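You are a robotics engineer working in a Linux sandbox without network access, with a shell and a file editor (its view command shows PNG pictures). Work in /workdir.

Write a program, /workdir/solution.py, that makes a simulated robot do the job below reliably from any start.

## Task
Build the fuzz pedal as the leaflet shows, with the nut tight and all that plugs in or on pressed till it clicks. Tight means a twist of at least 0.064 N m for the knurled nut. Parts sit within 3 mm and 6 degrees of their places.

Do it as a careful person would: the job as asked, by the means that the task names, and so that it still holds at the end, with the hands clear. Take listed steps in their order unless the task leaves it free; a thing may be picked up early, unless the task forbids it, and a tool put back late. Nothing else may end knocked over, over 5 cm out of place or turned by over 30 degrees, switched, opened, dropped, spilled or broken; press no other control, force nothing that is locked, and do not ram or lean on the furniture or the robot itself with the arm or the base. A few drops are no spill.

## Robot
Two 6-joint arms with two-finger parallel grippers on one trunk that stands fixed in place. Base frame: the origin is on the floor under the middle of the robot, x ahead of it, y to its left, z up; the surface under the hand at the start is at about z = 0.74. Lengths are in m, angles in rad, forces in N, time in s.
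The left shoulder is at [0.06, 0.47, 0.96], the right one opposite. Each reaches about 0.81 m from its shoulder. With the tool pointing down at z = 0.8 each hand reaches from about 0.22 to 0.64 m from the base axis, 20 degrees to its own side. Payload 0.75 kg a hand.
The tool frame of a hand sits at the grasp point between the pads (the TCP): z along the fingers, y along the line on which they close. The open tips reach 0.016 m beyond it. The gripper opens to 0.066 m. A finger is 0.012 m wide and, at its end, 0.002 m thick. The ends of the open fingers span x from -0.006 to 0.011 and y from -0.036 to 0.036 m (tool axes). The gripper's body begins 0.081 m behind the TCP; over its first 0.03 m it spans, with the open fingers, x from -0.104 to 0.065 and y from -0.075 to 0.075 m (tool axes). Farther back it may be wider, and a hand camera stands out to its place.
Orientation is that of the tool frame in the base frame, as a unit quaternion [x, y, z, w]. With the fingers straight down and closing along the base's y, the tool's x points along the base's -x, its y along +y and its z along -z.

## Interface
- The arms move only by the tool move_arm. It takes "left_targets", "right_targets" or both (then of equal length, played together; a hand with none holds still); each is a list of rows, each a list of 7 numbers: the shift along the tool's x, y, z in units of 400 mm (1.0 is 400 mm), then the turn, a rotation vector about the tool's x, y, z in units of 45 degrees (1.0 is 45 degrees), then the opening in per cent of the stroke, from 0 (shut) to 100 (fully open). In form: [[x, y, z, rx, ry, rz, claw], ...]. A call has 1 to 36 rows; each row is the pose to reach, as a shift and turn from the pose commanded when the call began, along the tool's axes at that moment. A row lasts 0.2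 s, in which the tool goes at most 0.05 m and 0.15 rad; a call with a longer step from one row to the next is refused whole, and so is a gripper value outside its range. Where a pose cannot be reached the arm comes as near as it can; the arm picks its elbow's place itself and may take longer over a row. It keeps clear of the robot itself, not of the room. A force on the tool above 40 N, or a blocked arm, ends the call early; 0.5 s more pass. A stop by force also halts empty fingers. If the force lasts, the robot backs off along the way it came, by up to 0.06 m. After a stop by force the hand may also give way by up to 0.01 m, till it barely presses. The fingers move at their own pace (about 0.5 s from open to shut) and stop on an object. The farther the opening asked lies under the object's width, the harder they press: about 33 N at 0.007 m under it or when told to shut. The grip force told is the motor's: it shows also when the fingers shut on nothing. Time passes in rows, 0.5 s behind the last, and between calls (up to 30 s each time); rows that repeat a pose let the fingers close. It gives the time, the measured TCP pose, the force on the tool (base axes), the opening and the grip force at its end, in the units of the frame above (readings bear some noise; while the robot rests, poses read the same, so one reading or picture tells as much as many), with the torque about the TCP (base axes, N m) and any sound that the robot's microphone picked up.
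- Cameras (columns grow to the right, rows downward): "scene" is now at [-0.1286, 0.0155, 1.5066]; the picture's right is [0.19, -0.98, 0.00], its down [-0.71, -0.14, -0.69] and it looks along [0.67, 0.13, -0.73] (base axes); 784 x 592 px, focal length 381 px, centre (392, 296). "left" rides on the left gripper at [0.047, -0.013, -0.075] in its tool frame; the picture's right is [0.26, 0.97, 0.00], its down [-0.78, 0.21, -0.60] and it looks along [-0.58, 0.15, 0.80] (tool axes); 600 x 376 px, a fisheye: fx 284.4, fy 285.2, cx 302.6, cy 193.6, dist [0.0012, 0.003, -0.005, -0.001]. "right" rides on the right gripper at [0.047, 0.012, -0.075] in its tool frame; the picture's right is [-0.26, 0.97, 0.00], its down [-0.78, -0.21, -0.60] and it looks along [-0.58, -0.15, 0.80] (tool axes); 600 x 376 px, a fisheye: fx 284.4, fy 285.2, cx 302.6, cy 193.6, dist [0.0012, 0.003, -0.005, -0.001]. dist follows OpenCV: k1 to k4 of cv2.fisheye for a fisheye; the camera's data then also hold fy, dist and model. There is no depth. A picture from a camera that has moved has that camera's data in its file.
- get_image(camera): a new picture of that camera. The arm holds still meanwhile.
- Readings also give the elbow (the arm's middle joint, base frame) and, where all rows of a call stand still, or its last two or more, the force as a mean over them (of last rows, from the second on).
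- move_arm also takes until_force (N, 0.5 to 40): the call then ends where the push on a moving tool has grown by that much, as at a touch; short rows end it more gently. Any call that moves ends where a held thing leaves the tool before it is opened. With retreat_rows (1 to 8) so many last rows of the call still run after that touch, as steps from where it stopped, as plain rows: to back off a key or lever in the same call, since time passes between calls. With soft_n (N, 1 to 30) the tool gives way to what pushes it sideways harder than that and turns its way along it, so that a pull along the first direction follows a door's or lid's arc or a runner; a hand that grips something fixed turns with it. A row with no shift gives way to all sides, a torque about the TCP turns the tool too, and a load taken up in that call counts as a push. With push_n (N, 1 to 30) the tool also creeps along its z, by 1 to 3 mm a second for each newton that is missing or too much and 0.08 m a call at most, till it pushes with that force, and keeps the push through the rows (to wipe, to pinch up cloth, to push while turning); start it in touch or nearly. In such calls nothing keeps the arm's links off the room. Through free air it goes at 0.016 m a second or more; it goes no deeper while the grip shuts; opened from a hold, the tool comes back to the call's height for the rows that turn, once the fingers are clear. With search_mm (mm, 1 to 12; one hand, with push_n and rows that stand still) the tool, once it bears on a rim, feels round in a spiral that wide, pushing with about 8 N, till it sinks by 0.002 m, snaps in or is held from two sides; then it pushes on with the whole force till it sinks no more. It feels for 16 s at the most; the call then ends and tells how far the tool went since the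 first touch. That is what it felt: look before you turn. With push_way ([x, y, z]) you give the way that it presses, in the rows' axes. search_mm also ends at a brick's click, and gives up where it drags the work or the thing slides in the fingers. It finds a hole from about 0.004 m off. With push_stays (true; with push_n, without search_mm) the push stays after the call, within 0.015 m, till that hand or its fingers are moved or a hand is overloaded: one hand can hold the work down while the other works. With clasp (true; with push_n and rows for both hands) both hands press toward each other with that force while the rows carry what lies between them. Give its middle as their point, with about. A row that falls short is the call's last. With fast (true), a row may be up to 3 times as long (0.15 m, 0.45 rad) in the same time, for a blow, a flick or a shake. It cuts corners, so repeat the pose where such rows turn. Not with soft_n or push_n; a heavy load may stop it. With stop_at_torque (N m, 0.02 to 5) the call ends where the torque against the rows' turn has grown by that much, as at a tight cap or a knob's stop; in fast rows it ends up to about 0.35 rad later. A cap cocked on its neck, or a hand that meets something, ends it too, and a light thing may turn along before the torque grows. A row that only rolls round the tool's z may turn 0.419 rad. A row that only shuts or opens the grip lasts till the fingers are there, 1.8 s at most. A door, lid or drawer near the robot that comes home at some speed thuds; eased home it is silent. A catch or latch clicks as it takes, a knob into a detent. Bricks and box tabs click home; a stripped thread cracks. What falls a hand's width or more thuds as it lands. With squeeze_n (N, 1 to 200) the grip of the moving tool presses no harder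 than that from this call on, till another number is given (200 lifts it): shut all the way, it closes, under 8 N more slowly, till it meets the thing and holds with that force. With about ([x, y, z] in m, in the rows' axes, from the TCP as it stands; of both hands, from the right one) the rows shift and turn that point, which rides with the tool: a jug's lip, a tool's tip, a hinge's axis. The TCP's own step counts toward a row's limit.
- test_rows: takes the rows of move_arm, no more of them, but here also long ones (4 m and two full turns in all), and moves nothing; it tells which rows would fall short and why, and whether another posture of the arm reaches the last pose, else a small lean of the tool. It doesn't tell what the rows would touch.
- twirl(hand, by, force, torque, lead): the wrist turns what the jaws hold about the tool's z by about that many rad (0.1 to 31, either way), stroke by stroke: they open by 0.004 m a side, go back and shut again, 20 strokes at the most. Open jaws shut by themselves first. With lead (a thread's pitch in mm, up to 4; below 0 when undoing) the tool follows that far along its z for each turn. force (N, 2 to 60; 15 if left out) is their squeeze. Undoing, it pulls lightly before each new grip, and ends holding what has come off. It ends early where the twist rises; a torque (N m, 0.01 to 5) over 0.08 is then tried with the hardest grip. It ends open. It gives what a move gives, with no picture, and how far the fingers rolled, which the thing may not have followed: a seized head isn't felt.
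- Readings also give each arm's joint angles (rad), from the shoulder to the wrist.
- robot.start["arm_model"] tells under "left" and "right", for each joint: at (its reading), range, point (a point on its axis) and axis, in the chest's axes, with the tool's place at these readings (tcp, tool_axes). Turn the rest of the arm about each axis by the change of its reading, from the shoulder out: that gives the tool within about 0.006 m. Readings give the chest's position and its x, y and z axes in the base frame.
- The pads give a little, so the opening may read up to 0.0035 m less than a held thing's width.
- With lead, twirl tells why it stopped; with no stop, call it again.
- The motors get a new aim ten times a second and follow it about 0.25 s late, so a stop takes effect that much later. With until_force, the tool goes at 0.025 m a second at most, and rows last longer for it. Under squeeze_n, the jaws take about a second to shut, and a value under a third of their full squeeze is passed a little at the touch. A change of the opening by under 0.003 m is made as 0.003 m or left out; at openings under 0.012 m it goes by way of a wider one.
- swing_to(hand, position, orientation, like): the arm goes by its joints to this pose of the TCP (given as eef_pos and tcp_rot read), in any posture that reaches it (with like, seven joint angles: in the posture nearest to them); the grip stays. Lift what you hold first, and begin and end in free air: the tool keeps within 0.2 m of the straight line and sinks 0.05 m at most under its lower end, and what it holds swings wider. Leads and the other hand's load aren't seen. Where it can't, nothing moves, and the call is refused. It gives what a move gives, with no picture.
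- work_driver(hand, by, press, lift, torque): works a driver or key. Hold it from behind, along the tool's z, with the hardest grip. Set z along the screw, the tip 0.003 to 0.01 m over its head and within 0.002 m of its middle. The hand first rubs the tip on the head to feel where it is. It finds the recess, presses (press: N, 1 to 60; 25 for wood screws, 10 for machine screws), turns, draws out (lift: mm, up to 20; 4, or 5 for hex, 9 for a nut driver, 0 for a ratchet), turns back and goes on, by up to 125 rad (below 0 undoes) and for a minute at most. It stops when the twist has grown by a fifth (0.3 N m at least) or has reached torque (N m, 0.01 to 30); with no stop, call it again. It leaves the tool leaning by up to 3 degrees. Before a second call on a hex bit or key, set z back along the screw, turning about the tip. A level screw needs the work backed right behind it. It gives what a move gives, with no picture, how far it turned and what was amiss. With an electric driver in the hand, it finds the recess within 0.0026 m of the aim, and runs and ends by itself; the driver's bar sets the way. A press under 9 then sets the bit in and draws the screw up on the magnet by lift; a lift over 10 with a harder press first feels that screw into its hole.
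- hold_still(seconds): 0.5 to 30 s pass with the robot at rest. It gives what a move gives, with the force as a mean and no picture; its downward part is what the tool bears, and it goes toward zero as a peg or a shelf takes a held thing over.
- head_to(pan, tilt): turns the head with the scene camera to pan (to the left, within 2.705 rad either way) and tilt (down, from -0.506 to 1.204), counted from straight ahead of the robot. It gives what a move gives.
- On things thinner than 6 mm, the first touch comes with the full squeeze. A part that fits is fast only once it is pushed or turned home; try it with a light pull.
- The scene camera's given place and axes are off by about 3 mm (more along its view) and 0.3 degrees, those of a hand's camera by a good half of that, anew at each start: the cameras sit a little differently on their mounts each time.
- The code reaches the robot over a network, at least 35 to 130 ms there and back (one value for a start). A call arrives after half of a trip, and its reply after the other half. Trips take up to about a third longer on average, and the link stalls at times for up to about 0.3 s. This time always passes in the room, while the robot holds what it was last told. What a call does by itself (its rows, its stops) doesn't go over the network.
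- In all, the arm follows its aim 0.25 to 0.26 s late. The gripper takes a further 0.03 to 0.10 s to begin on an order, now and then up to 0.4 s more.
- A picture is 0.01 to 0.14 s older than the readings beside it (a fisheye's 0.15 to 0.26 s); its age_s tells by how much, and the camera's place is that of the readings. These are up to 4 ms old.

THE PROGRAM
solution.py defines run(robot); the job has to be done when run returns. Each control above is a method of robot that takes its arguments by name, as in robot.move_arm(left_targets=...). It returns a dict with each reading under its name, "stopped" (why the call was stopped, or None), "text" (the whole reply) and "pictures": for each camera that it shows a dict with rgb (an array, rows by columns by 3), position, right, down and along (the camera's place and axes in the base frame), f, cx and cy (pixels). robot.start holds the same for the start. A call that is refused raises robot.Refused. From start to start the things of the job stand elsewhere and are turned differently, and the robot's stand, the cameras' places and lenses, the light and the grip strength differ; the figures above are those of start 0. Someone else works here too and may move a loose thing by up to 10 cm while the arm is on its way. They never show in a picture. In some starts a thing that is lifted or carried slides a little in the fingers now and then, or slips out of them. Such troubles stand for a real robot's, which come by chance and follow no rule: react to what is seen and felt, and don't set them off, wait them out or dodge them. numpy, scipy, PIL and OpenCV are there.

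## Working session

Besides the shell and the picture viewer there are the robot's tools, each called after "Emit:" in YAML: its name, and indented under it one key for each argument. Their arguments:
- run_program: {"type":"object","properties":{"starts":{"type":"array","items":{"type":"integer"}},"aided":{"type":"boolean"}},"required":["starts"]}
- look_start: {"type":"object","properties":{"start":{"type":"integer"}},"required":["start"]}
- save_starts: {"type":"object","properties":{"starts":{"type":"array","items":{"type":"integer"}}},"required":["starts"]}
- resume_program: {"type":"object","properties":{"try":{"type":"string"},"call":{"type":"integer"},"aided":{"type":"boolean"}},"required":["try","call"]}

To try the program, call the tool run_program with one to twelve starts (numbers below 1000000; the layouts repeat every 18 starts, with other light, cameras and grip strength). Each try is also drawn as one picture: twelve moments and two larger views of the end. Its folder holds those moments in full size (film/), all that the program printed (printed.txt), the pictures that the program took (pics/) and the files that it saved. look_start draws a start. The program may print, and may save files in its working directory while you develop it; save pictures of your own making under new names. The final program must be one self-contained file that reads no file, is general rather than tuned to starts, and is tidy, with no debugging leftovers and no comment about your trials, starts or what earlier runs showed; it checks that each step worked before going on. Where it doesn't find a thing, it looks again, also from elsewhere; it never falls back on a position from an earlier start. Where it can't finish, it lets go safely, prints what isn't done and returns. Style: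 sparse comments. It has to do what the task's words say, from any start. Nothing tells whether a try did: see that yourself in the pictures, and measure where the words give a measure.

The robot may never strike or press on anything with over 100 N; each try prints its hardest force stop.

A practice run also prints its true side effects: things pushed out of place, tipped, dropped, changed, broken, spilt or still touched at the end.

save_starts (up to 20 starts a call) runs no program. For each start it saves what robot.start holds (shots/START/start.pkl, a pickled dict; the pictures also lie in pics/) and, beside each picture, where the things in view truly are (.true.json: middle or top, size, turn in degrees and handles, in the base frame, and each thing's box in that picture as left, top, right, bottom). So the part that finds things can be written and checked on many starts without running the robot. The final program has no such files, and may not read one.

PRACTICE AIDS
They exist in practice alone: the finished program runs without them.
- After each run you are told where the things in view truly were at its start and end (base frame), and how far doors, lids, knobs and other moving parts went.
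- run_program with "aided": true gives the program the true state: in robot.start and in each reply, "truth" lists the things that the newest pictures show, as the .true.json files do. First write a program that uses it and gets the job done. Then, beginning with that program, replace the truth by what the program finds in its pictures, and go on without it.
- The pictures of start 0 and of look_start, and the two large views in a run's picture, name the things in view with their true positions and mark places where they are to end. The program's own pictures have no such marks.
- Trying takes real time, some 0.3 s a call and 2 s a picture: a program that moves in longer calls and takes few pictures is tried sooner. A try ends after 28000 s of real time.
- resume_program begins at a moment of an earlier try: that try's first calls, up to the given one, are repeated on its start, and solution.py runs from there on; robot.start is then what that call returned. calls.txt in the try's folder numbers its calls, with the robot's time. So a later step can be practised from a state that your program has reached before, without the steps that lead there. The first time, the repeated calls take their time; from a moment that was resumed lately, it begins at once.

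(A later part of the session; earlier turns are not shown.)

```bash
cd /workdir; cat dev/lib.py dev/n2.py dev/sm.py dev/sub.py dev/rs.sh; ls runs | tail -30; python3 dev/sm.py 058
```

```text
exec(open('/workdir/dev/pl.py').read())
print=say
def show(views,body,scene,tag):
    out=[]
    for v in views:
        o=Outline(v,body,scene+[body])
        if len(o.uv): o.match(1.5)
        s=float(np.clip(260*.42*np.linalg.norm(body.centre-v.T[:3,3])/285/max(body.model.radius,.022),.6,3))
        out.append(text(draw(v,[o],s,(v.project(body.centre),260,260)),tag))
    return (out+[out[0]*0]*3)[:3]
def case(views,name,place,scene,part=None):
    t=time.time(); score,body=find_lost(views,name,part or KIT[name],np.array(place),scene,[],False)
    say(name,round(score,2),round(time.time()-t,1),'s',body and (body.centre,body.T[2,:3],body.perched))
    return show(views[-3:],body,scene,f'{name} {score:.2f}') if body else []
def seek_at(run,k): return load(glob.glob(f'/workdir/runs/{run}*')[0]+f'/seek{k}.pkl')
def mark(v,place,w=400):
    im=np.ascontiguousarray(v.raw[:,:,::-1]); cv2.circle(im,tuple(int(x) for x in v.project(place)),14,(0,0,255),1)
    return cv2.resize(im,(w,int(w*376/600)))
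def job_with(run,k):
    job=job_at(run); n=noted(run,k); job.bench.bodies={b.name:b for b in n[3]+n[2]}; return job,n[2][0]
exec(open('/workdir/dev/notes.py').read().split("if __name__")[0])
ims=[]
for a in sys.argv[2:]:
    if '_' in a: run=glob.glob(f'/workdir/runs/{a}*')[0].split('/')[-1]; continue
    ims.append(panel(run,int(a.rstrip('p')),0,int(sys.argv[1]),a.endswith('p')))
sheet(ims,1600//int(sys.argv[1]))
import sys,glob,re
# sm.py RUN : one line per part
for d in sorted(glob.glob(f'/workdir/runs/{sys.argv[1]}*'),key=lambda s:int(s.split('start')[-1])):
    L=open(d+'/log.txt').read().split('\n'); out=[]; cur='pre'; ev=[]
    def flush():
        global ev
        s=''.join(ev); ev=[]
        s=s.replace('TEs','',1) if s.startswith('TEs') else s
        if s.strip(): out.append(f'{cur}:{s.strip()}')
    for l in L:
        if l.startswith('====='): flush(); cur=l[6:].replace('transistor ','tr').replace('yellow ','y').replace('blue ','b').replace('red ','r').replace('black ','b').replace('white ','w')
        elif l.startswith('take'): ev.append('T')
        elif l.startswith('put'): ev.append('p')
        elif l.startswith('ABOVE'): ev.append('E')
        elif l.startswith('PUSH'): ev.append('!')
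        elif l.startswith('FEEL'): ev.append('f')
        elif l.startswith('PECK'): ev.append('k')
        elif l.startswith('SLID'): ev.append('S')
        elif ' point ' in l:
            a=float(l.replace(']',' ').split()[-1]); ev.append(f'@{a:.0f}' if abs(a)>2.4 else '')
        elif 'heard' in l: ev.append(''.join({'snap':'s','pop':'P'}.get(w,f'<{w}>') for w in re.findall(r'\w+',l.split('heard:')[1].split('|')[0])))
        elif l.startswith('Trouble'):
            m=' ['+l.split(': ',1)[1][:40].replace('the ','')+'] '; ev.append('*' if m in ev[-6:] or ev[-3:].count('*') and m in ev else m)
        elif l.startswith('Not done'): ev.append(' ['+l[:70]+'] ')
        elif ' search ' in l and ev[-1:]!=['?']: ev.append('?')
        elif 'leant' in l: ev.append('<leant>')
        elif ' check ' in l:
            sc=float(re.search(r'score (\S+)',l).group(1))
            if sc<0.3: ev.append(f'(chk {sc})')
        elif l.startswith('NUT'): turns=l.split()[1]
        elif 'twists' in l: tw=re.findall(r'-?[\d.]+',l.split(']')[0])
        elif l.startswith('== check') and ' nut t=' in l: ev.append(f' {turns} '+','.join(tw[-5:]))
    flush(); print(d.split('/')[-1],' | '.join(out))
import glob as _g
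def _find(a):
    fs=[f for f in sorted(_g.glob('/workdir/src/*.py')) if a in open(f).read()]
    if len(fs)!=1: print('!!! MATCH',len(fs),repr(a[:90])); return None
    return fs[0]
def sub(a,b,n=1):
    f=_find(a)
    if f:
        s=open(f).read()
        if n and s.count(a)>1: print('!!! several',repr(a[:80]))
        open(f,'w').write(s.replace(a,b) if n==0 else s.replace(a,b,n))
def between(a,b,new):
    f=_find(a)
    if f:
        s=open(f).read(); i=s.index(a); j=s.index(b,i+1) if b else len(s); open(f,'w').write(s[:i]+new+s[j:])
#!/bin/bash
# rs.sh RUNDIRPREFIX CALL [LASTPART]
cd /workdir; R=$(ls -d runs/$1*); (cat dev/x8.py; cat <<EOT
LAST='$3'
def start(robot):
    job=resume(robot,'/workdir/$R/ck$2.pkl'); job.planner.parts.update({k:v for k,v in KIT.items() if k!='base'})
    for b in job.bench.others('base'):
        if b.name in KIT: b.model=KIT[b.name].model
    return job
EOT
) > dev/x9.py; dev/build.sh dev/x9.py
054_start46
054_start47
055_start1
055_start13
056_start11
056_start13
057_start48
057_start49
057_start50
057_start51
057_start52
057_start53
057_start54
057_start55
057_start56
057_start57
057_start58
057_start59
058_start60
058_start61
058_start62
058_start63
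058_start64
058_start65
058_start66
058_start67
058_start68
058_start69
058_start70
058_start71
058_start60 pre:[blue pot is not where it was] ?Tp | battery:TpTEs | board:TEEfEEfS [board sits badly in fingers] p?TEEs | tr1:T [injected drop] ?TpTEs | tr2:TpTpTEs | bpot:TpTEs | ypot:TpTpTEs | rpot:TpTpTEs | switch:TpTpTEs | cover:TpT [injected drop] ?Tp?Tp?TpTp [cover is not where it was] ?TEEEEE | washer:TE | nut:T [injected drop] ?TpTEPsPsPsP!s! 5.99 0.11,0.16,0.16,0.15,0.16 | cap:TpT [injected drop] ?TEEPss | bknob:TEEs | yknob:TEEs | rknob:TpTEEPfss
058_start61 pre:T [injected drop] ? [Not done: the base cannot be found. Still to fit: battery, board, tran]
058_start62 pre:T [injected drop] ?Tp | battery:?TEEfs | board:TE [board does not go home] p?TEs | tr1:TpTEsP!s! | tr2:TpTEs | bjack:TpTEs | bpot:TpTEs | ypot:TpTpTEs | rpot:TpTEs | switch:TpTEs | cover:T [injected drop] ?TE | washer:TE | nut:T [injected drop] ?TEP [Not done: tightening the nut keeps failing. Still to fit: cap, blue kn]
058_start63 pre:Tp | battery:TpTEs | board:T [board sits badly in fingers] p?T [injected drop] ?TEEfs | tr1:TpTEs | tr2:TpTEs | bjack:[black jack is not where it was] ?T [injected drop] ?TEs | bpot:TpTEs | ypot:TpTEs | rpot:T [injected drop] ?T [red pot is not in fingers] ?TpTpTEs | switch:TpTpTEs | cover:T [injected drop] ? [red knob needs another grasp] T*?Tp?Tp?TpTpTpTp?TpTpTpTpTpTpTp [Not done: fitting the cover keeps failing. Still to fit: cover, washer]
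058_start64 pre:T [injected drop] ? | board:T [injected drop] ?TEs | tr1:TpTpT [injected drop] ?Tp?TpTEs | tr2:[transistor 2 is not where it was] ?TpTEs | bjack:TpT [injected drop] ?TEs | wjack:TpTEs | bpot:TpT [injected drop] ?TpTpTEs | ypot:TpTpTEs | rpot:TpTpTEs | switch:TpTpTEs | cover:T [injected drop] ?TEESEE | washer:T [injected drop] ?TE | nut:TEPsPsPsP!s! 5.99 0.2,0.19,0.23,0.23 | bknob:TEEPfss | rknob:T [injected drop] ?TEs
058_start65 pre:T [injected drop] ? | board:T [injected drop] ?TEs | tr1:TpTEs | tr2:TpTEs | bjack:TpTEs | bpot:TpTEs | ypot:TpTpTEs | rpot:TpTpTEs | switch:TpTpTEs | cover:TpT [injected drop] ?Tp?TE | washer:TE | nut:TpTEPsP!s! 6.0 0.17,0.18,0.18,0.16 | cap:TpT [injected drop] ? [cap needs another grasp] TEs | bknob:T [injected drop] ?TEs | yknob:T [injected drop] ?TEEs | rknob:T [red knob cannot be brought to its pl] p?TEs
058_start66 pre:Tp | battery:T [injected drop] ?TEs | tr1:TpTpTEs | tr2:TpTpTEs | bjack:TpTEs | bpot:T [blue pot is not in fingers] ?TpTpTEsPs | ypot:TpTpTEs | rpot:T [injected drop] ?TpTEs | switch:TpTpTEs | cover:T<thud><thud> [injected drop] ? [Not done: the cover cannot be found. Still to fit: cover, washer, nut,]
058_start67 pre:? | battery:TpTEs | board:T [injected drop] ?TEs | tr1:TpTpTEs | tr2:TpTEs | bjack:TSEs | wjack:P!s! | bpot:Tp [blue pot needs another grasp] TpTEs | ypot:TpTEs | rpot:TpTEs | switch:TpTEs | cover:TE [injected drop] ?TpTpTp?TE | washer:T [injected drop] ?TE | nut:T [nut is not in fingers] ?TEPs! 6.0 0.14,0.13,0.16,0.18,0.22 | cap:T [injected drop] ?TEs | bknob:T [injected drop] ?TEEs | rknob:TEPss
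058_start68 pre:T [stopped in row 3 (right hand): held ] ?T [injected drop] ?Tp | board:T [injected drop] ?T*p?Tp?Tp?TEEfs | tr1:TpTEs | tr2:T [injected drop] ?TpTEs | bpot:TpTEs | ypot:TpTpTEs | rpot:TpTEs | switch:TpTEs | cover:T [injected drop] ?T [stopped in row 8 (right hand): held ] ?TE | washer:TE | nut:TEPsPsPsPs! 5.99 0.19,0.17,0.31,0.31 | cap:T [injected drop] ?TpTp?TEEPss | bknob:TpTEEs | rknob:TEEfs
058_start69 pre:?Tp | battery:TpTEs | board:T [board is not in fingers] ?TEEfs | tr1:TpTEs | tr2:T [injected drop] ?TpTpTEs | bjack:TpTEs | wjack:TpTEs | bpot:TpTEs | ypot:TpTEs | rpot:TpTpT [injected drop] ?TpTEs | switch:Tp [switch is not where it was] ?T [switch is not in fingers] ?TpTEs | cover:T [injected drop] ?TE | washer:TE | nut:TEPsPsP!s! 5.99 0.08,0.22,0.15,0.21,0.21 | cap:T [injected drop] ?TEPss | rknob:TpTp?TpTp?T [injected drop] ?Tp?TEEs
058_start70 pre:?T [injected drop] ? | board:TEEfs | tr1:T [injected drop] ?TE [transistor 1 does not go home] p?TEs | tr2:TpTpTEs | bjack:T [injected drop] ?TEs | bpot:TpTpTEs | ypot:TpTEs | rpot:T [injected drop] ?TEs | switch:TpTpTEs | cover:T [injected drop] ?TE | washer:T<thud> [injected drop] ? [Not done: the washer cannot be found. Still to fit: washer, nut, cap, ]
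058_start71 pre:TpTp | battery:TpTEs | tr1:TpTpTEs | tr2:TpTE [transistor 2 does not go home]  [injected drop] ?TEs | wjack:T [injected drop] ?TE [white jack does not go home] p?Tp?TEs | bpot:TpTEs | ypot:Tp [yellow pot is not where it was] ?TEs | rpot:TpTEs | switch:TpT [injected drop] ?Tp?TEs | cover:T [injected drop] ?TpTp [cover is not where it was] ?Tp?TpTpTp?TE | washer:[washer is not where it was] ? [Not done: the washer cannot be found. Still to fit: washer, nut, cap, ]
```

```bash
cd /workdir; grep -n -A75 "INJECT base" runs/058_start61/log.txt | grep -v stray | cut -c1-170 | head -50; ls runs/058_start61 | head -30; ls runs/058_start61/film
```

```text
12:INJECT base 13 27 height 32
13-Trouble with placing the base: injected drop
20-  note 2 search base score 0.29 d [-243.6    52.52  -38.13] [0. 0. 0.]
21-     up [0. 0. 1.] False
32-  note 3 search base score 0.01 d [  9.67 -26.7    3.49] [0. 0. 0.]
33-     up [ 0.09  0.84 -0.54] True
40-  note 4 search base score 0.19 d [ 17.32 -36.98  18.12] [0. 0. 0.]
41-     up [ 0.18 -0.66 -0.73] True
48-  note 5 search base score 0.21 d [ 12.49 -20.36 -23.5 ] [0. 0. 0.]
49-     up [-0.04  0.57 -0.82] True
61-  note 6 search base score 0.10 d [-40.55  10.42  40.18] [0. 0. 0.]
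62-     up [-0.42 -0.51 -0.75] True
69-  note 7 search base score 0.10 d [ 6.27 16.72  7.15] [0. 0. 0.]
70-     up [-0.11  0.42 -0.9 ] True
79-  note 8 search base score 0.03 d [-203.    -66.39   24.69] [0. 0. 0.]
80-     up [ 0.   -1.   -0.01] False
87-  note 9 search base score 0.02 d [152.87  90.14  19.39] [0. 0. 0.]
calls.txt
ck59.pkl
film
film.png
im0000.png
im0001.png
im0002.png
im0003.png
im0004.png
im0005.png
im0006.png
im0007.png
im0008.png
im0009.png
im0010.png
im0011.png
im0012.png
im0013.png
im0014.png
im0015.png
im0016.png
im0017.png
im0018.png
im0019.png
im0020.png
im0021.png
im0022.png
im0023.png
im0024.png
im0025.png
00_0s.png
01_25s.png
02_57s.png
03_82s.png
04_141s.png
05_186s.png
06_265s.png
07_361s.png
08_479s.png
09_612s.png
10_846s.png
11_1057s.png
```

```bash
cd /workdir; cat dev/notes.py dev/pl.py | cut -c1-260
```

```text
exec(open('/workdir/dev/L2.py').read()); exec(open('/workdir/dev/harness.py').read())
def panel(run,k,s=3,w=450,plain=False):
    tag,view,bodies,scene,score=load(f'/workdir/runs/{run}/note{k}.pkl')
    O=[Outline(view,b,scene+bodies) for b in bodies]
    for o in O:
        if len(o.uv): o.match(1.5)
    if s==0: s=float(np.clip(w*.42*np.linalg.norm(bodies[0].centre-view.T[:3,3])/285/max(bodies[0].model.radius,.022),.9,4))
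    return text(draw(view,[] if plain else O,s,(view.project(bodies[0].centre),w,w)),f'{k} {tag} {bodies[0].name} {score:.2f}')
if __name__=='__main__':
    run=glob.glob(f'/workdir/runs/{sys.argv[1]}*')[0].split('/')[-1]
    ks=sys.argv[2:]
    w=400 if len(ks)>6 else 520
    sheet([panel(run,int(k.rstrip('p')),0,w,k.endswith('p')) for k in ks],4 if len(ks)>6 else min(3,len(ks)))
exec(open('/workdir/dev/L2.py').read()); exec(open('/workdir/dev/harness.py').read())
def job_at(run,ck=None):
    d=glob.glob(f'/workdir/runs/{run}*')[0]
    f=f'{d}/ck{ck}.pkl' if ck else sorted(glob.glob(d+'/ck*.pkl'),key=lambda s:int(s.split('ck')[-1][:-4]))[-1]
    job=load(f); job.planner.parts.update({k:v for k,v in KIT.items() if k!='base'}); return job
def plan_view(job,extra=()):
    im=np.full((700,1000,3),235,np.uint8)
    px=lambda p:np.c_[500-p[...,1]*1100,(0.76-p[...,0])*1100].astype(np.int32)
    cv2.polylines(im,[px(job.bench.fence.points[job.bench.fence.vertices])],True,(160,160,160))
    for b in job.bench.others()+list(extra):
        for pr in b.model.prisms:
            cv2.fillConvexPoly(im,cv2.convexHull(px(apply(b.T,pr.points))),PALETTE[pr.colour][::-1])
        cv2.putText(im,b.name,tuple(px(b.centre[None])[0]+[8,0]),0,.35,(0,0,0))
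    for a in job.arms:
        for r in (.54,.6): cv2.circle(im,tuple(px(a.shoulder[None])[0]),int(r*1100),(0,0,200) if a is job.planner.builder else (200,150,0))
    return im
def noted(run,k): return load(glob.glob(f'/workdir/runs/{run}*')[0]+f'/note{k}.pkl')
def survey_of(run):
    d=glob.glob(f'/workdir/runs/{run}*')[0]
    ck=min(int(s.split('ck')[-1][:-4]) for s in glob.glob(d+'/ck*.pkl'))
    job=job_at(run,ck); L=pickle.load(open(d+'/log.pkl','rb'))[:40]; views=[]
    for a in job.arms:
        a.offsets=np.zeros(6)
        reads=[l[3] for l in L if l[0]==a.hand]
        for f in [f for f in sorted(glob.glob(f'{d}/pics/*_{a.hand}.json')) if '000_' not in f][:13]:
            p=json.load(open(f)); p['rgb']=np.ascontiguousarray(cv2.imread(f[:-4]+'png')[:,:,::-1])
            T=View(p).T; read=min(reads,key=lambda r:np.linalg.norm(a.camera(r)-T))
            views.append(a.view(p,read,STROKE))
    return job,views
def views_of(run,job,numbers):
    d=glob.glob(f'/workdir/runs/{run}*')[0]; L=pickle.load(open(d+'/log.pkl','rb')); views=[]
    for n in numbers:
        f=[f for f in glob.glob(f'{d}/pics/{n:03d}_*.json') if 'scene' not in f and 'true' not in f][0]
        a=[a for a in job.arms if a.hand in f][0]
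        p=json.load(open(f)); p['rgb']=np.ascontiguousarray(cv2.imread(f[:-4]+'png')[:,:,::-1])
        T=View(p).T; read=min([l[3] for l in L if l[0]==a.hand],key=lambda r:np.linalg.norm(a.forward(r)@NOM[a.hand]-T))
        views.append(a.view(p,read,STROKE))
    return views
```

```bash
cd /workdir; export OMP_NUM_THREADS=1; python3 dev/n2.py 400 058_start61 0 1 3p 4p 5p 6p 7p 5
```

```text
(no output)
```

View /workdir/pics/m.png

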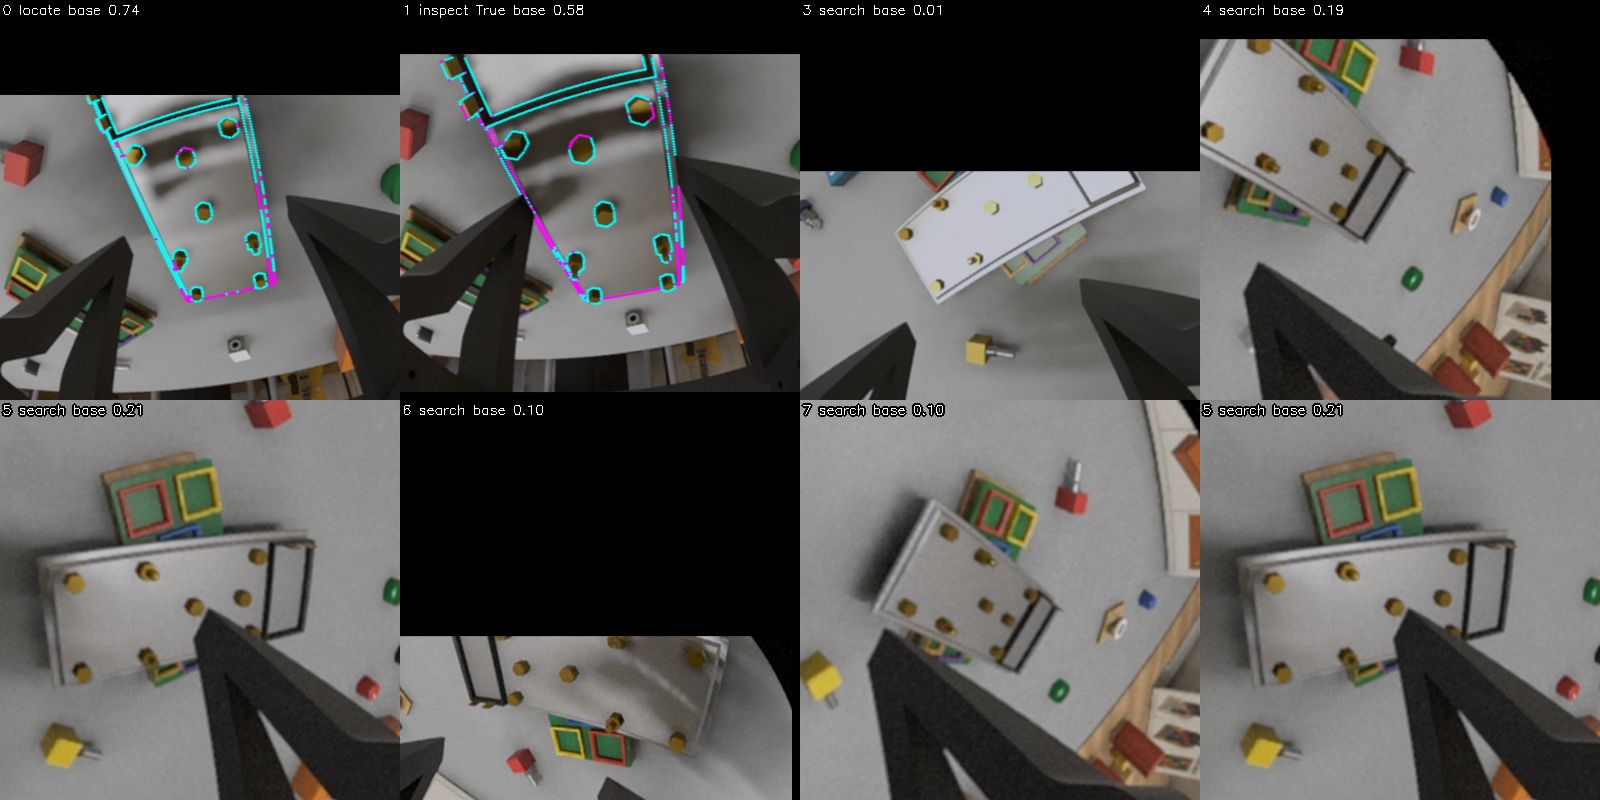

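```bash
cd /workdir; awk '/===== cover/{f=1} f' runs/058_start63/log.txt | grep -E "note|INJECT|Trouble|take|put|up \[|BAFF" | cut -c1-130 | head -70
```

```text
  note 150 locate cover score 0.56 d [ 0.44  0.76 -0.12] [-0.06 -0.3  -0.13]
take right cover miss [-0.05  0.02 -0.24] tilt 0
  note 151 inspect True cover score 0.56 d [ 0.8  -0.1  -0.35] [ 0.06 -0.39  0.01]
INJECT cover 9 17 height 70
Trouble with fitting the cover: injected drop
  note 152 search cover score 0.49 d [  -8.16 -104.54  -70.06] [0. 0. 0.]
     up [-0.01  0.    1.  ] False
  note 153 search cover score 0.47 d [-215.1  -101.66  -69.99] [0. 0. 0.]
     up [0. 0. 1.] False
  note 154 search cover score 0.13 d [-166.4   -86.17  -54.41] [0. 0. 0.]
     up [ 1.   -0.    0.04] False
  note 155 search cover score 0.53 d [-29.79 -83.51 -53.7 ] [0. 0. 0.]
     up [-1. -0.  0.] True
  note 156 locate red knob score 0.56 d [-0.41 -1.45 -0.04] [  0.12   0.07 -31.69]
Trouble with fitting the cover: the red knob needs another grasp
  note 157 locate red knob score 0.56 d [ 0.04 -0.09 -0.  ] [-0.01  0.39 -4.84]
take right red knob miss [ 0.05  1.19 -0.27] tilt 7
  note 158 inspect True red knob score 0.69 d [-0.09 -0.15  0.02] [ 0.02 -0.18  0.06]
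INJECT red knob 5 12 height 81
Trouble with fitting the cover: injected drop
  note 159 search red knob score 0.70 d [ 16.22   4.23 -82.23] [0. 0. 0.]
     up [ 0.   -0.01  1.  ] False
  note 160 search red knob score 0.71 d [ 16.24   4.24 -82.21] [0. 0. 0.]
     up [ 0.  0. -1.] False
  note 161 locate red knob score 0.45 d [ 0.4   1.99 -0.04] [-0.04 -0.05  8.85]
take right red knob miss [ 2.22 -0.67  0.78] tilt 0
  note 162 inspect True red knob score 0.47 d [0.2  0.08 0.01] [-0.01 -0.03 -0.01]
  note 163 inspect True red knob score 0.57 d [-0.12  0.01 -0.05] [ 0.03 -0.22  0.  ]
put [-1.72 -3.18  0.68] [-1.8 -3.3  2.3] tilt 0
BAFFLED cover True
  note 164 search cover score 0.36 d [ 15.11 -22.32 -16.44] [0. 0. 0.]
     up [ 0.07  0.   -1.  ] False
  note 165 search cover score 0.35 d [-41.55  17.85  -1.11] [0. 0. 0.]
     up [1. 0. 0.] False
  note 166 search cover score 0.50 d [-142.37 -130.85  -16.27] [0. 0. 0.]
     up [0. 0. 1.] False
  note 167 search cover score 0.50 d [-149.02 -239.53  -16.18] [0. 0. 0.]
     up [ 0.01 -0.01  1.  ] False
  note 168 search cover score 0.30 d [-148.01 -320.15  -16.73] [0. 0. 0.]
     up [-0.01 -0.02 -1.  ] False
  note 169 search cover score 0.05 d [-142.41 -327.68   -0.93] [0. 0. 0.]
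     up [-1.   -0.01  0.02] False
  note 170 search cover score 0.28 d [ 32.1   -8.04 -17.14] [0. 0. 0.]
     up [-0.02 -0.    1.  ] False
  note 171 search cover score 0.50 d [-1.79 -0.   -1.16] [0. 0. 0.]
     up [1. 0. 0.] False
BAFFLED cover False
  note 172 search cover score 0.31 d [ 25.95 -31.69 -15.15] [0. 0. 0.]
     up [-0.02  0.01  1.  ] False
  note 173 search cover score 0.57 d [-140.84 -107.3   -15.04] [0. 0. 0.]
     up [-0. -0.  1.] False
  note 174 search cover score 0.36 d [-132.44  137.5   -15.12] [0. 0. 0.]
     up [-0.    0.01 -1.  ] False
  note 175 search cover score 0.18 d [-144.02   49.27   -0.68] [0. 0. 0.]
     up [ 1.    0.02 -0.01] False
  note 176 search cover score 0.05 d [-142.66  181.55   -0.25] [0. 0. 0.]
     up [-1.    0.   -0.01] False
  note 177 search cover score 0.30 d [-147.66 -214.71  -15.23] [0. 0. 0.]
     up [ 0. -0.  1.] False
  note 178 search cover score 0.04 d [-138.94 -158.13   -0.43] [0. 0. 0.]
     up [-1.   -0.02 -0.03] False
  note 179 search cover score 0.24 d [-136.95 -217.82   -0.1 ] [0. 0. 0.]
     up [-1.   -0.04  0.01] False
  note 180 search cover score 0.02 d [-134.72 -220.76   -0.19] [0. 0. 0.]
     up [-1.   -0.   -0.01] False
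  note 181 search cover score 0.41 d [ 24.81 -18.61  -0.1 ] [0. 0. 0.]
     up [-1.    0.01  0.01] False
  note 182 locate red knob score 0.64 d [ 0.45  0.21 -0.11] [-0.46  0.2  -0.79]
take right red knob miss [1.04 1.9  0.98] tilt 0
  note 183 inspect True red knob score 0.54 d [ 0.59 -0.05  0.07] [-0.04 -0.25  0.16]
```

```bash
cd /workdir; export OMP_NUM_THREADS=1; python3 dev/n2.py 400 058_start63 150 152 153 154 155 164 165 166 167 171 173 181
```

```text
(no output)
```

View /workdir/pics/m.png

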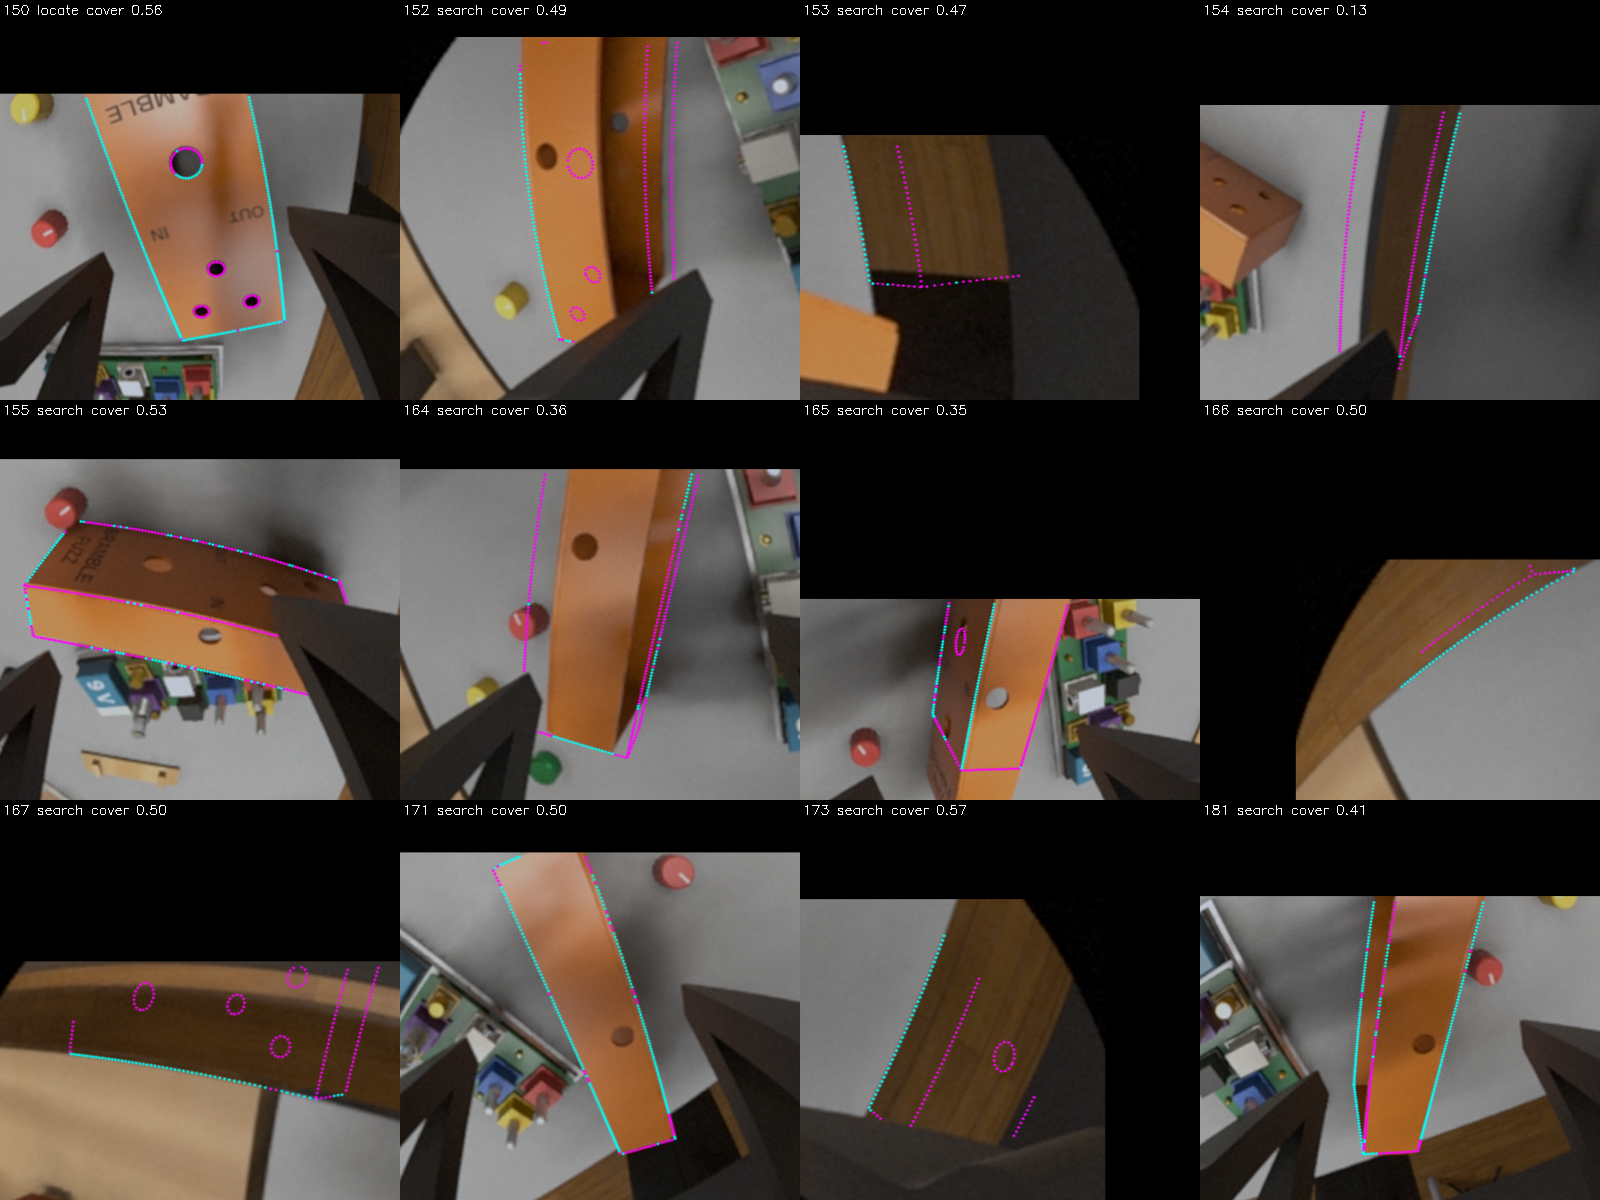

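```bash
cd /workdir; for s in 70 71; do awk '/===== washer/{f=1} f' runs/058_start$s/log.txt | grep -E "note|INJECT|Trouble|take|put|BAFF|heard" | cut -c1-130 | head -16; echo; done; awk '/===== cover/{f=1} /===== washer/{f=0} f' runs/058_start71/log.txt | grep -E "note|INJECT|Trouble|take|put|BAFF|heard" | cut -c1-110 | head -60
```

```text
  note 151 locate washer score 0.77 d [-0.73  0.37  0.07] [0. 0. 0.]
take right washer miss [1.19 0.46 0.96] tilt 0
  note 152 inspect True washer score 0.33 d [ 0.32 -0.18 -0.06] [-0.05 -0.22 -0.13]
INJECT washer 11 12 height 77
   [611 move_arm] heard: thud
Trouble with fitting the washer: injected drop
  note 153 search washer score 0.06 d [-54.58  33.12   6.8 ] [0. 0. 0.]
  note 154 search washer score 0.08 d [-51.62  31.51   3.72] [0. 0. 0.]
  note 155 search washer score 0.03 d [ 39.18 -14.25   2.14] [0. 0. 0.]
  note 156 search washer score 0.16 d [152.7    3.83  -2.47] [0. 0. 0.]
  note 157 search washer score 0.01 d [-100.63  203.23  -70.4 ] [0. 0. 0.]
  note 158 search washer score 0.14 d [275.08 -85.54 -60.22] [0. 0. 0.]
  note 159 search washer score 0.01 d [ 271.88 -118.48  -70.43] [0. 0. 0.]

  note 195 locate washer score 0.04 d [0.26 0.85 0.01] [0. 0. 0.]
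Trouble with fitting the washer: the washer is not where it was
  note 196 search washer score 0.01 d [ -33.55 -156.55  -13.11] [0. 0. 0.]
  note 197 search washer score 0.04 d [199.15  30.88  -2.88] [0. 0. 0.]
  note 198 search washer score 0.07 d [186.86 134.06  -2.85] [0. 0. 0.]
  note 199 search washer score 0.02 d [-84.05 -17.61  -2.87] [0. 0. 0.]
  note 200 search washer score 0.00 d [ 124.27 -161.35  -13.1 ] [0. 0. 0.]
  note 201 search washer score 0.06 d [-187.55  130.46   57.93] [0. 0. 0.]
  note 202 search washer score 0.01 d [-226.59  245.01   -2.85] [0. 0. 0.]
  note 203 search washer score 0.01 d [147.54 351.3  -13.15] [0. 0. 0.]
  note 204 search washer score 0.11 d [140.69 366.05  -2.92] [0. 0. 0.]

  note 141 locate cover score 0.72 d [-0.08  0.43  0.19] [ 0.18 -0.33  0.2 ]
take right cover miss [-0.18  0.56  1.01] tilt 0
  note 142 inspect True cover score 0.76 d [ 0.53 -0.09 -0.53] [-0.14  0.07  0.06]
INJECT cover 2 14 height 20
Trouble with fitting the cover: injected drop
  note 143 search cover score 0.66 d [  8.72 -10.03 -34.58] [0. 0. 0.]
  note 144 search cover score 0.69 d [  8.88 -10.11 -34.62] [0. 0. 0.]
  note 145 locate cover score 0.81 d [-0.09  0.07 -0.04] [ 0.11 -0.    0.11]
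take right cover miss [0.44 0.59 0.78] tilt 0
  note 146 inspect True cover score 0.83 d [-0.09 -0.05 -0.43] [0.07 0.39 0.07]
  note 147 inspect True cover score 0.66 d [-0.02 -0.02 -0.02] [0.08 0.23 0.03]
put [-0.36  2.02  0.01] [-1.  -1.5  3.1] tilt 0
  note 148 locate cover score 0.80 d [ 1.55 -1.3   0.38] [0.19 0.19 0.08]
take right cover miss [-1.69 -1.45 -0.21] tilt 42
  note 149 inspect True cover score 0.76 d [-0.33 -0.11 -0.12] [ 0.2  -0.15  0.1 ]
  note 150 inspect True cover score 0.72 d [ 0.11  0.07 -0.03] [ 0.26 -0.07 -0.01]
put [0.29 1.29 1.02] [ 1.2 -1.1  1. ] tilt 48
  note 151 locate cover score 0.10 d [1.18 5.88 0.  ] [ 0.01  0.   -1.1 ]
Trouble with fitting the cover: the cover is not where it was
  note 152 search cover score 0.60 d [-258.97 -126.09  -58.09] [0. 0. 0.]
  note 153 search cover score 0.33 d [-131.76 -399.11  -58.09] [0. 0. 0.]
  note 154 search cover score 0.30 d [ 21.89   1.13 -58.09] [0. 0. 0.]
  note 155 search cover score 0.40 d [355.25  -0.62 -58.07] [0. 0. 0.]
  note 156 search cover score 0.35 d [274.54 -70.99 -58.21] [0. 0. 0.]
  note 157 search cover score 0.32 d [  8.29 -36.29 -58.15] [0. 0. 0.]
  note 158 search cover score 0.19 d [-255.04 -138.64  -43.2 ] [0. 0. 0.]
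  note 159 search cover score 0.48 d [  5.97 -20.38 -42.76] [0. 0. 0.]
BAFFLED cover True
  note 160 search cover score 0.35 d [238.54  77.75 -15.41] [0. 0. 0.]
  note 161 search cover score 0.02 d [228.97  55.46  42.97] [0. 0. 0.]
  note 162 search cover score 0.56 d [ 0.31 -0.67 -0.42] [0. 0. 0.]
BAFFLED cover False
  note 163 search cover score 0.48 d [  6.69 -41.57 -15.14] [0. 0. 0.]
  note 164 search cover score 0.42 d [  4.16 -41.65 -14.67] [0. 0. 0.]
  note 165 search cover score 0.46 d [  4.19 -38.84 -14.78] [0. 0. 0.]
  note 166 locate yellow knob score 0.73 d [ 0.04 -0.4  -0.11] [-0.26 -0.43 -0.51]
take right yellow knob miss [-0.14  1.27  0.05] tilt 8
  note 167 inspect True yellow knob score 0.71 d [-0.5  -0.23  0.02] [-0.04 -0.09  0.01]
  note 168 inspect True yellow knob score 0.71 d [-0.01 -0.01  0.02] [-0.06 -0.04  0.01]
put [0.8  0.16 0.79] [-0.2  0.3  4.9] tilt 7
BAFFLED cover True
  note 169 search cover score 0.55 d [-268.67  -28.13   -0.27] [0. 0. 0.]
  note 170 search cover score 0.44 d [ 3.09 -1.05 -0.54] [0. 0. 0.]
  note 171 search cover score 0.54 d [314.95 -19.26  -0.13] [0. 0. 0.]
  note 172 search cover score 0.47 d [ 2.17  0.89 -0.17] [0. 0. 0.]
  note 173 search cover score 0.47 d [ 2.17  0.89 -0.17] [0. 0. 0.]
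  note 174 search cover score 0.48 d [ 2.17 -1.23 -0.62] [0. 0. 0.]
BAFFLED cover False
  note 175 search cover score 0.52 d [-271.16  -83.23    0.23] [0. 0. 0.]
  note 176 search cover score 0.45 d [-1.8   7.11 -0.14] [0. 0. 0.]
  note 177 search cover score 0.49 d [-4.38  4.47  1.11] [0. 0. 0.]
  note 178 locate cover score 0.33 d [ 2.83 -0.7   0.94] [-1.93  1.46  0.14]
take right cover miss [0.69 0.56 1.04] tilt 2
  note 179 inspect True cover score 0.61 d [-0.79  0.01 -0.52] [0.52 0.45 0.97]
  note 180 inspect True cover score 0.62 d [ 0.28  1.01 -0.02] [-0.26  0.45 -0.36]
put [-2.61  2.04 -0.46] [ 0.5 -1.2  2.1] tilt 0
  note 181 locate cover score 0.82 d [0.74 0.93 0.62] [ 0.24  0.02 -0.27]
take right cover miss [-0.87 -1.51  0.44] tilt 42
  note 182 inspect True cover score 0.59 d [ 0.04 -0.02 -0.1 ] [-0.71  0.24  0.44]
  note 183 inspect True cover score 0.67 d [ 0.02  0.07 -0.03] [0.14 0.03 0.14]
```

```bash
cd /workdir; export OMP_NUM_THREADS=1; python3 dev/n2.py 400 058_start71 141 143 145 148 150 151p 159 165 195p 058_start70 152 153p 154p
```

```text
(no output)
```

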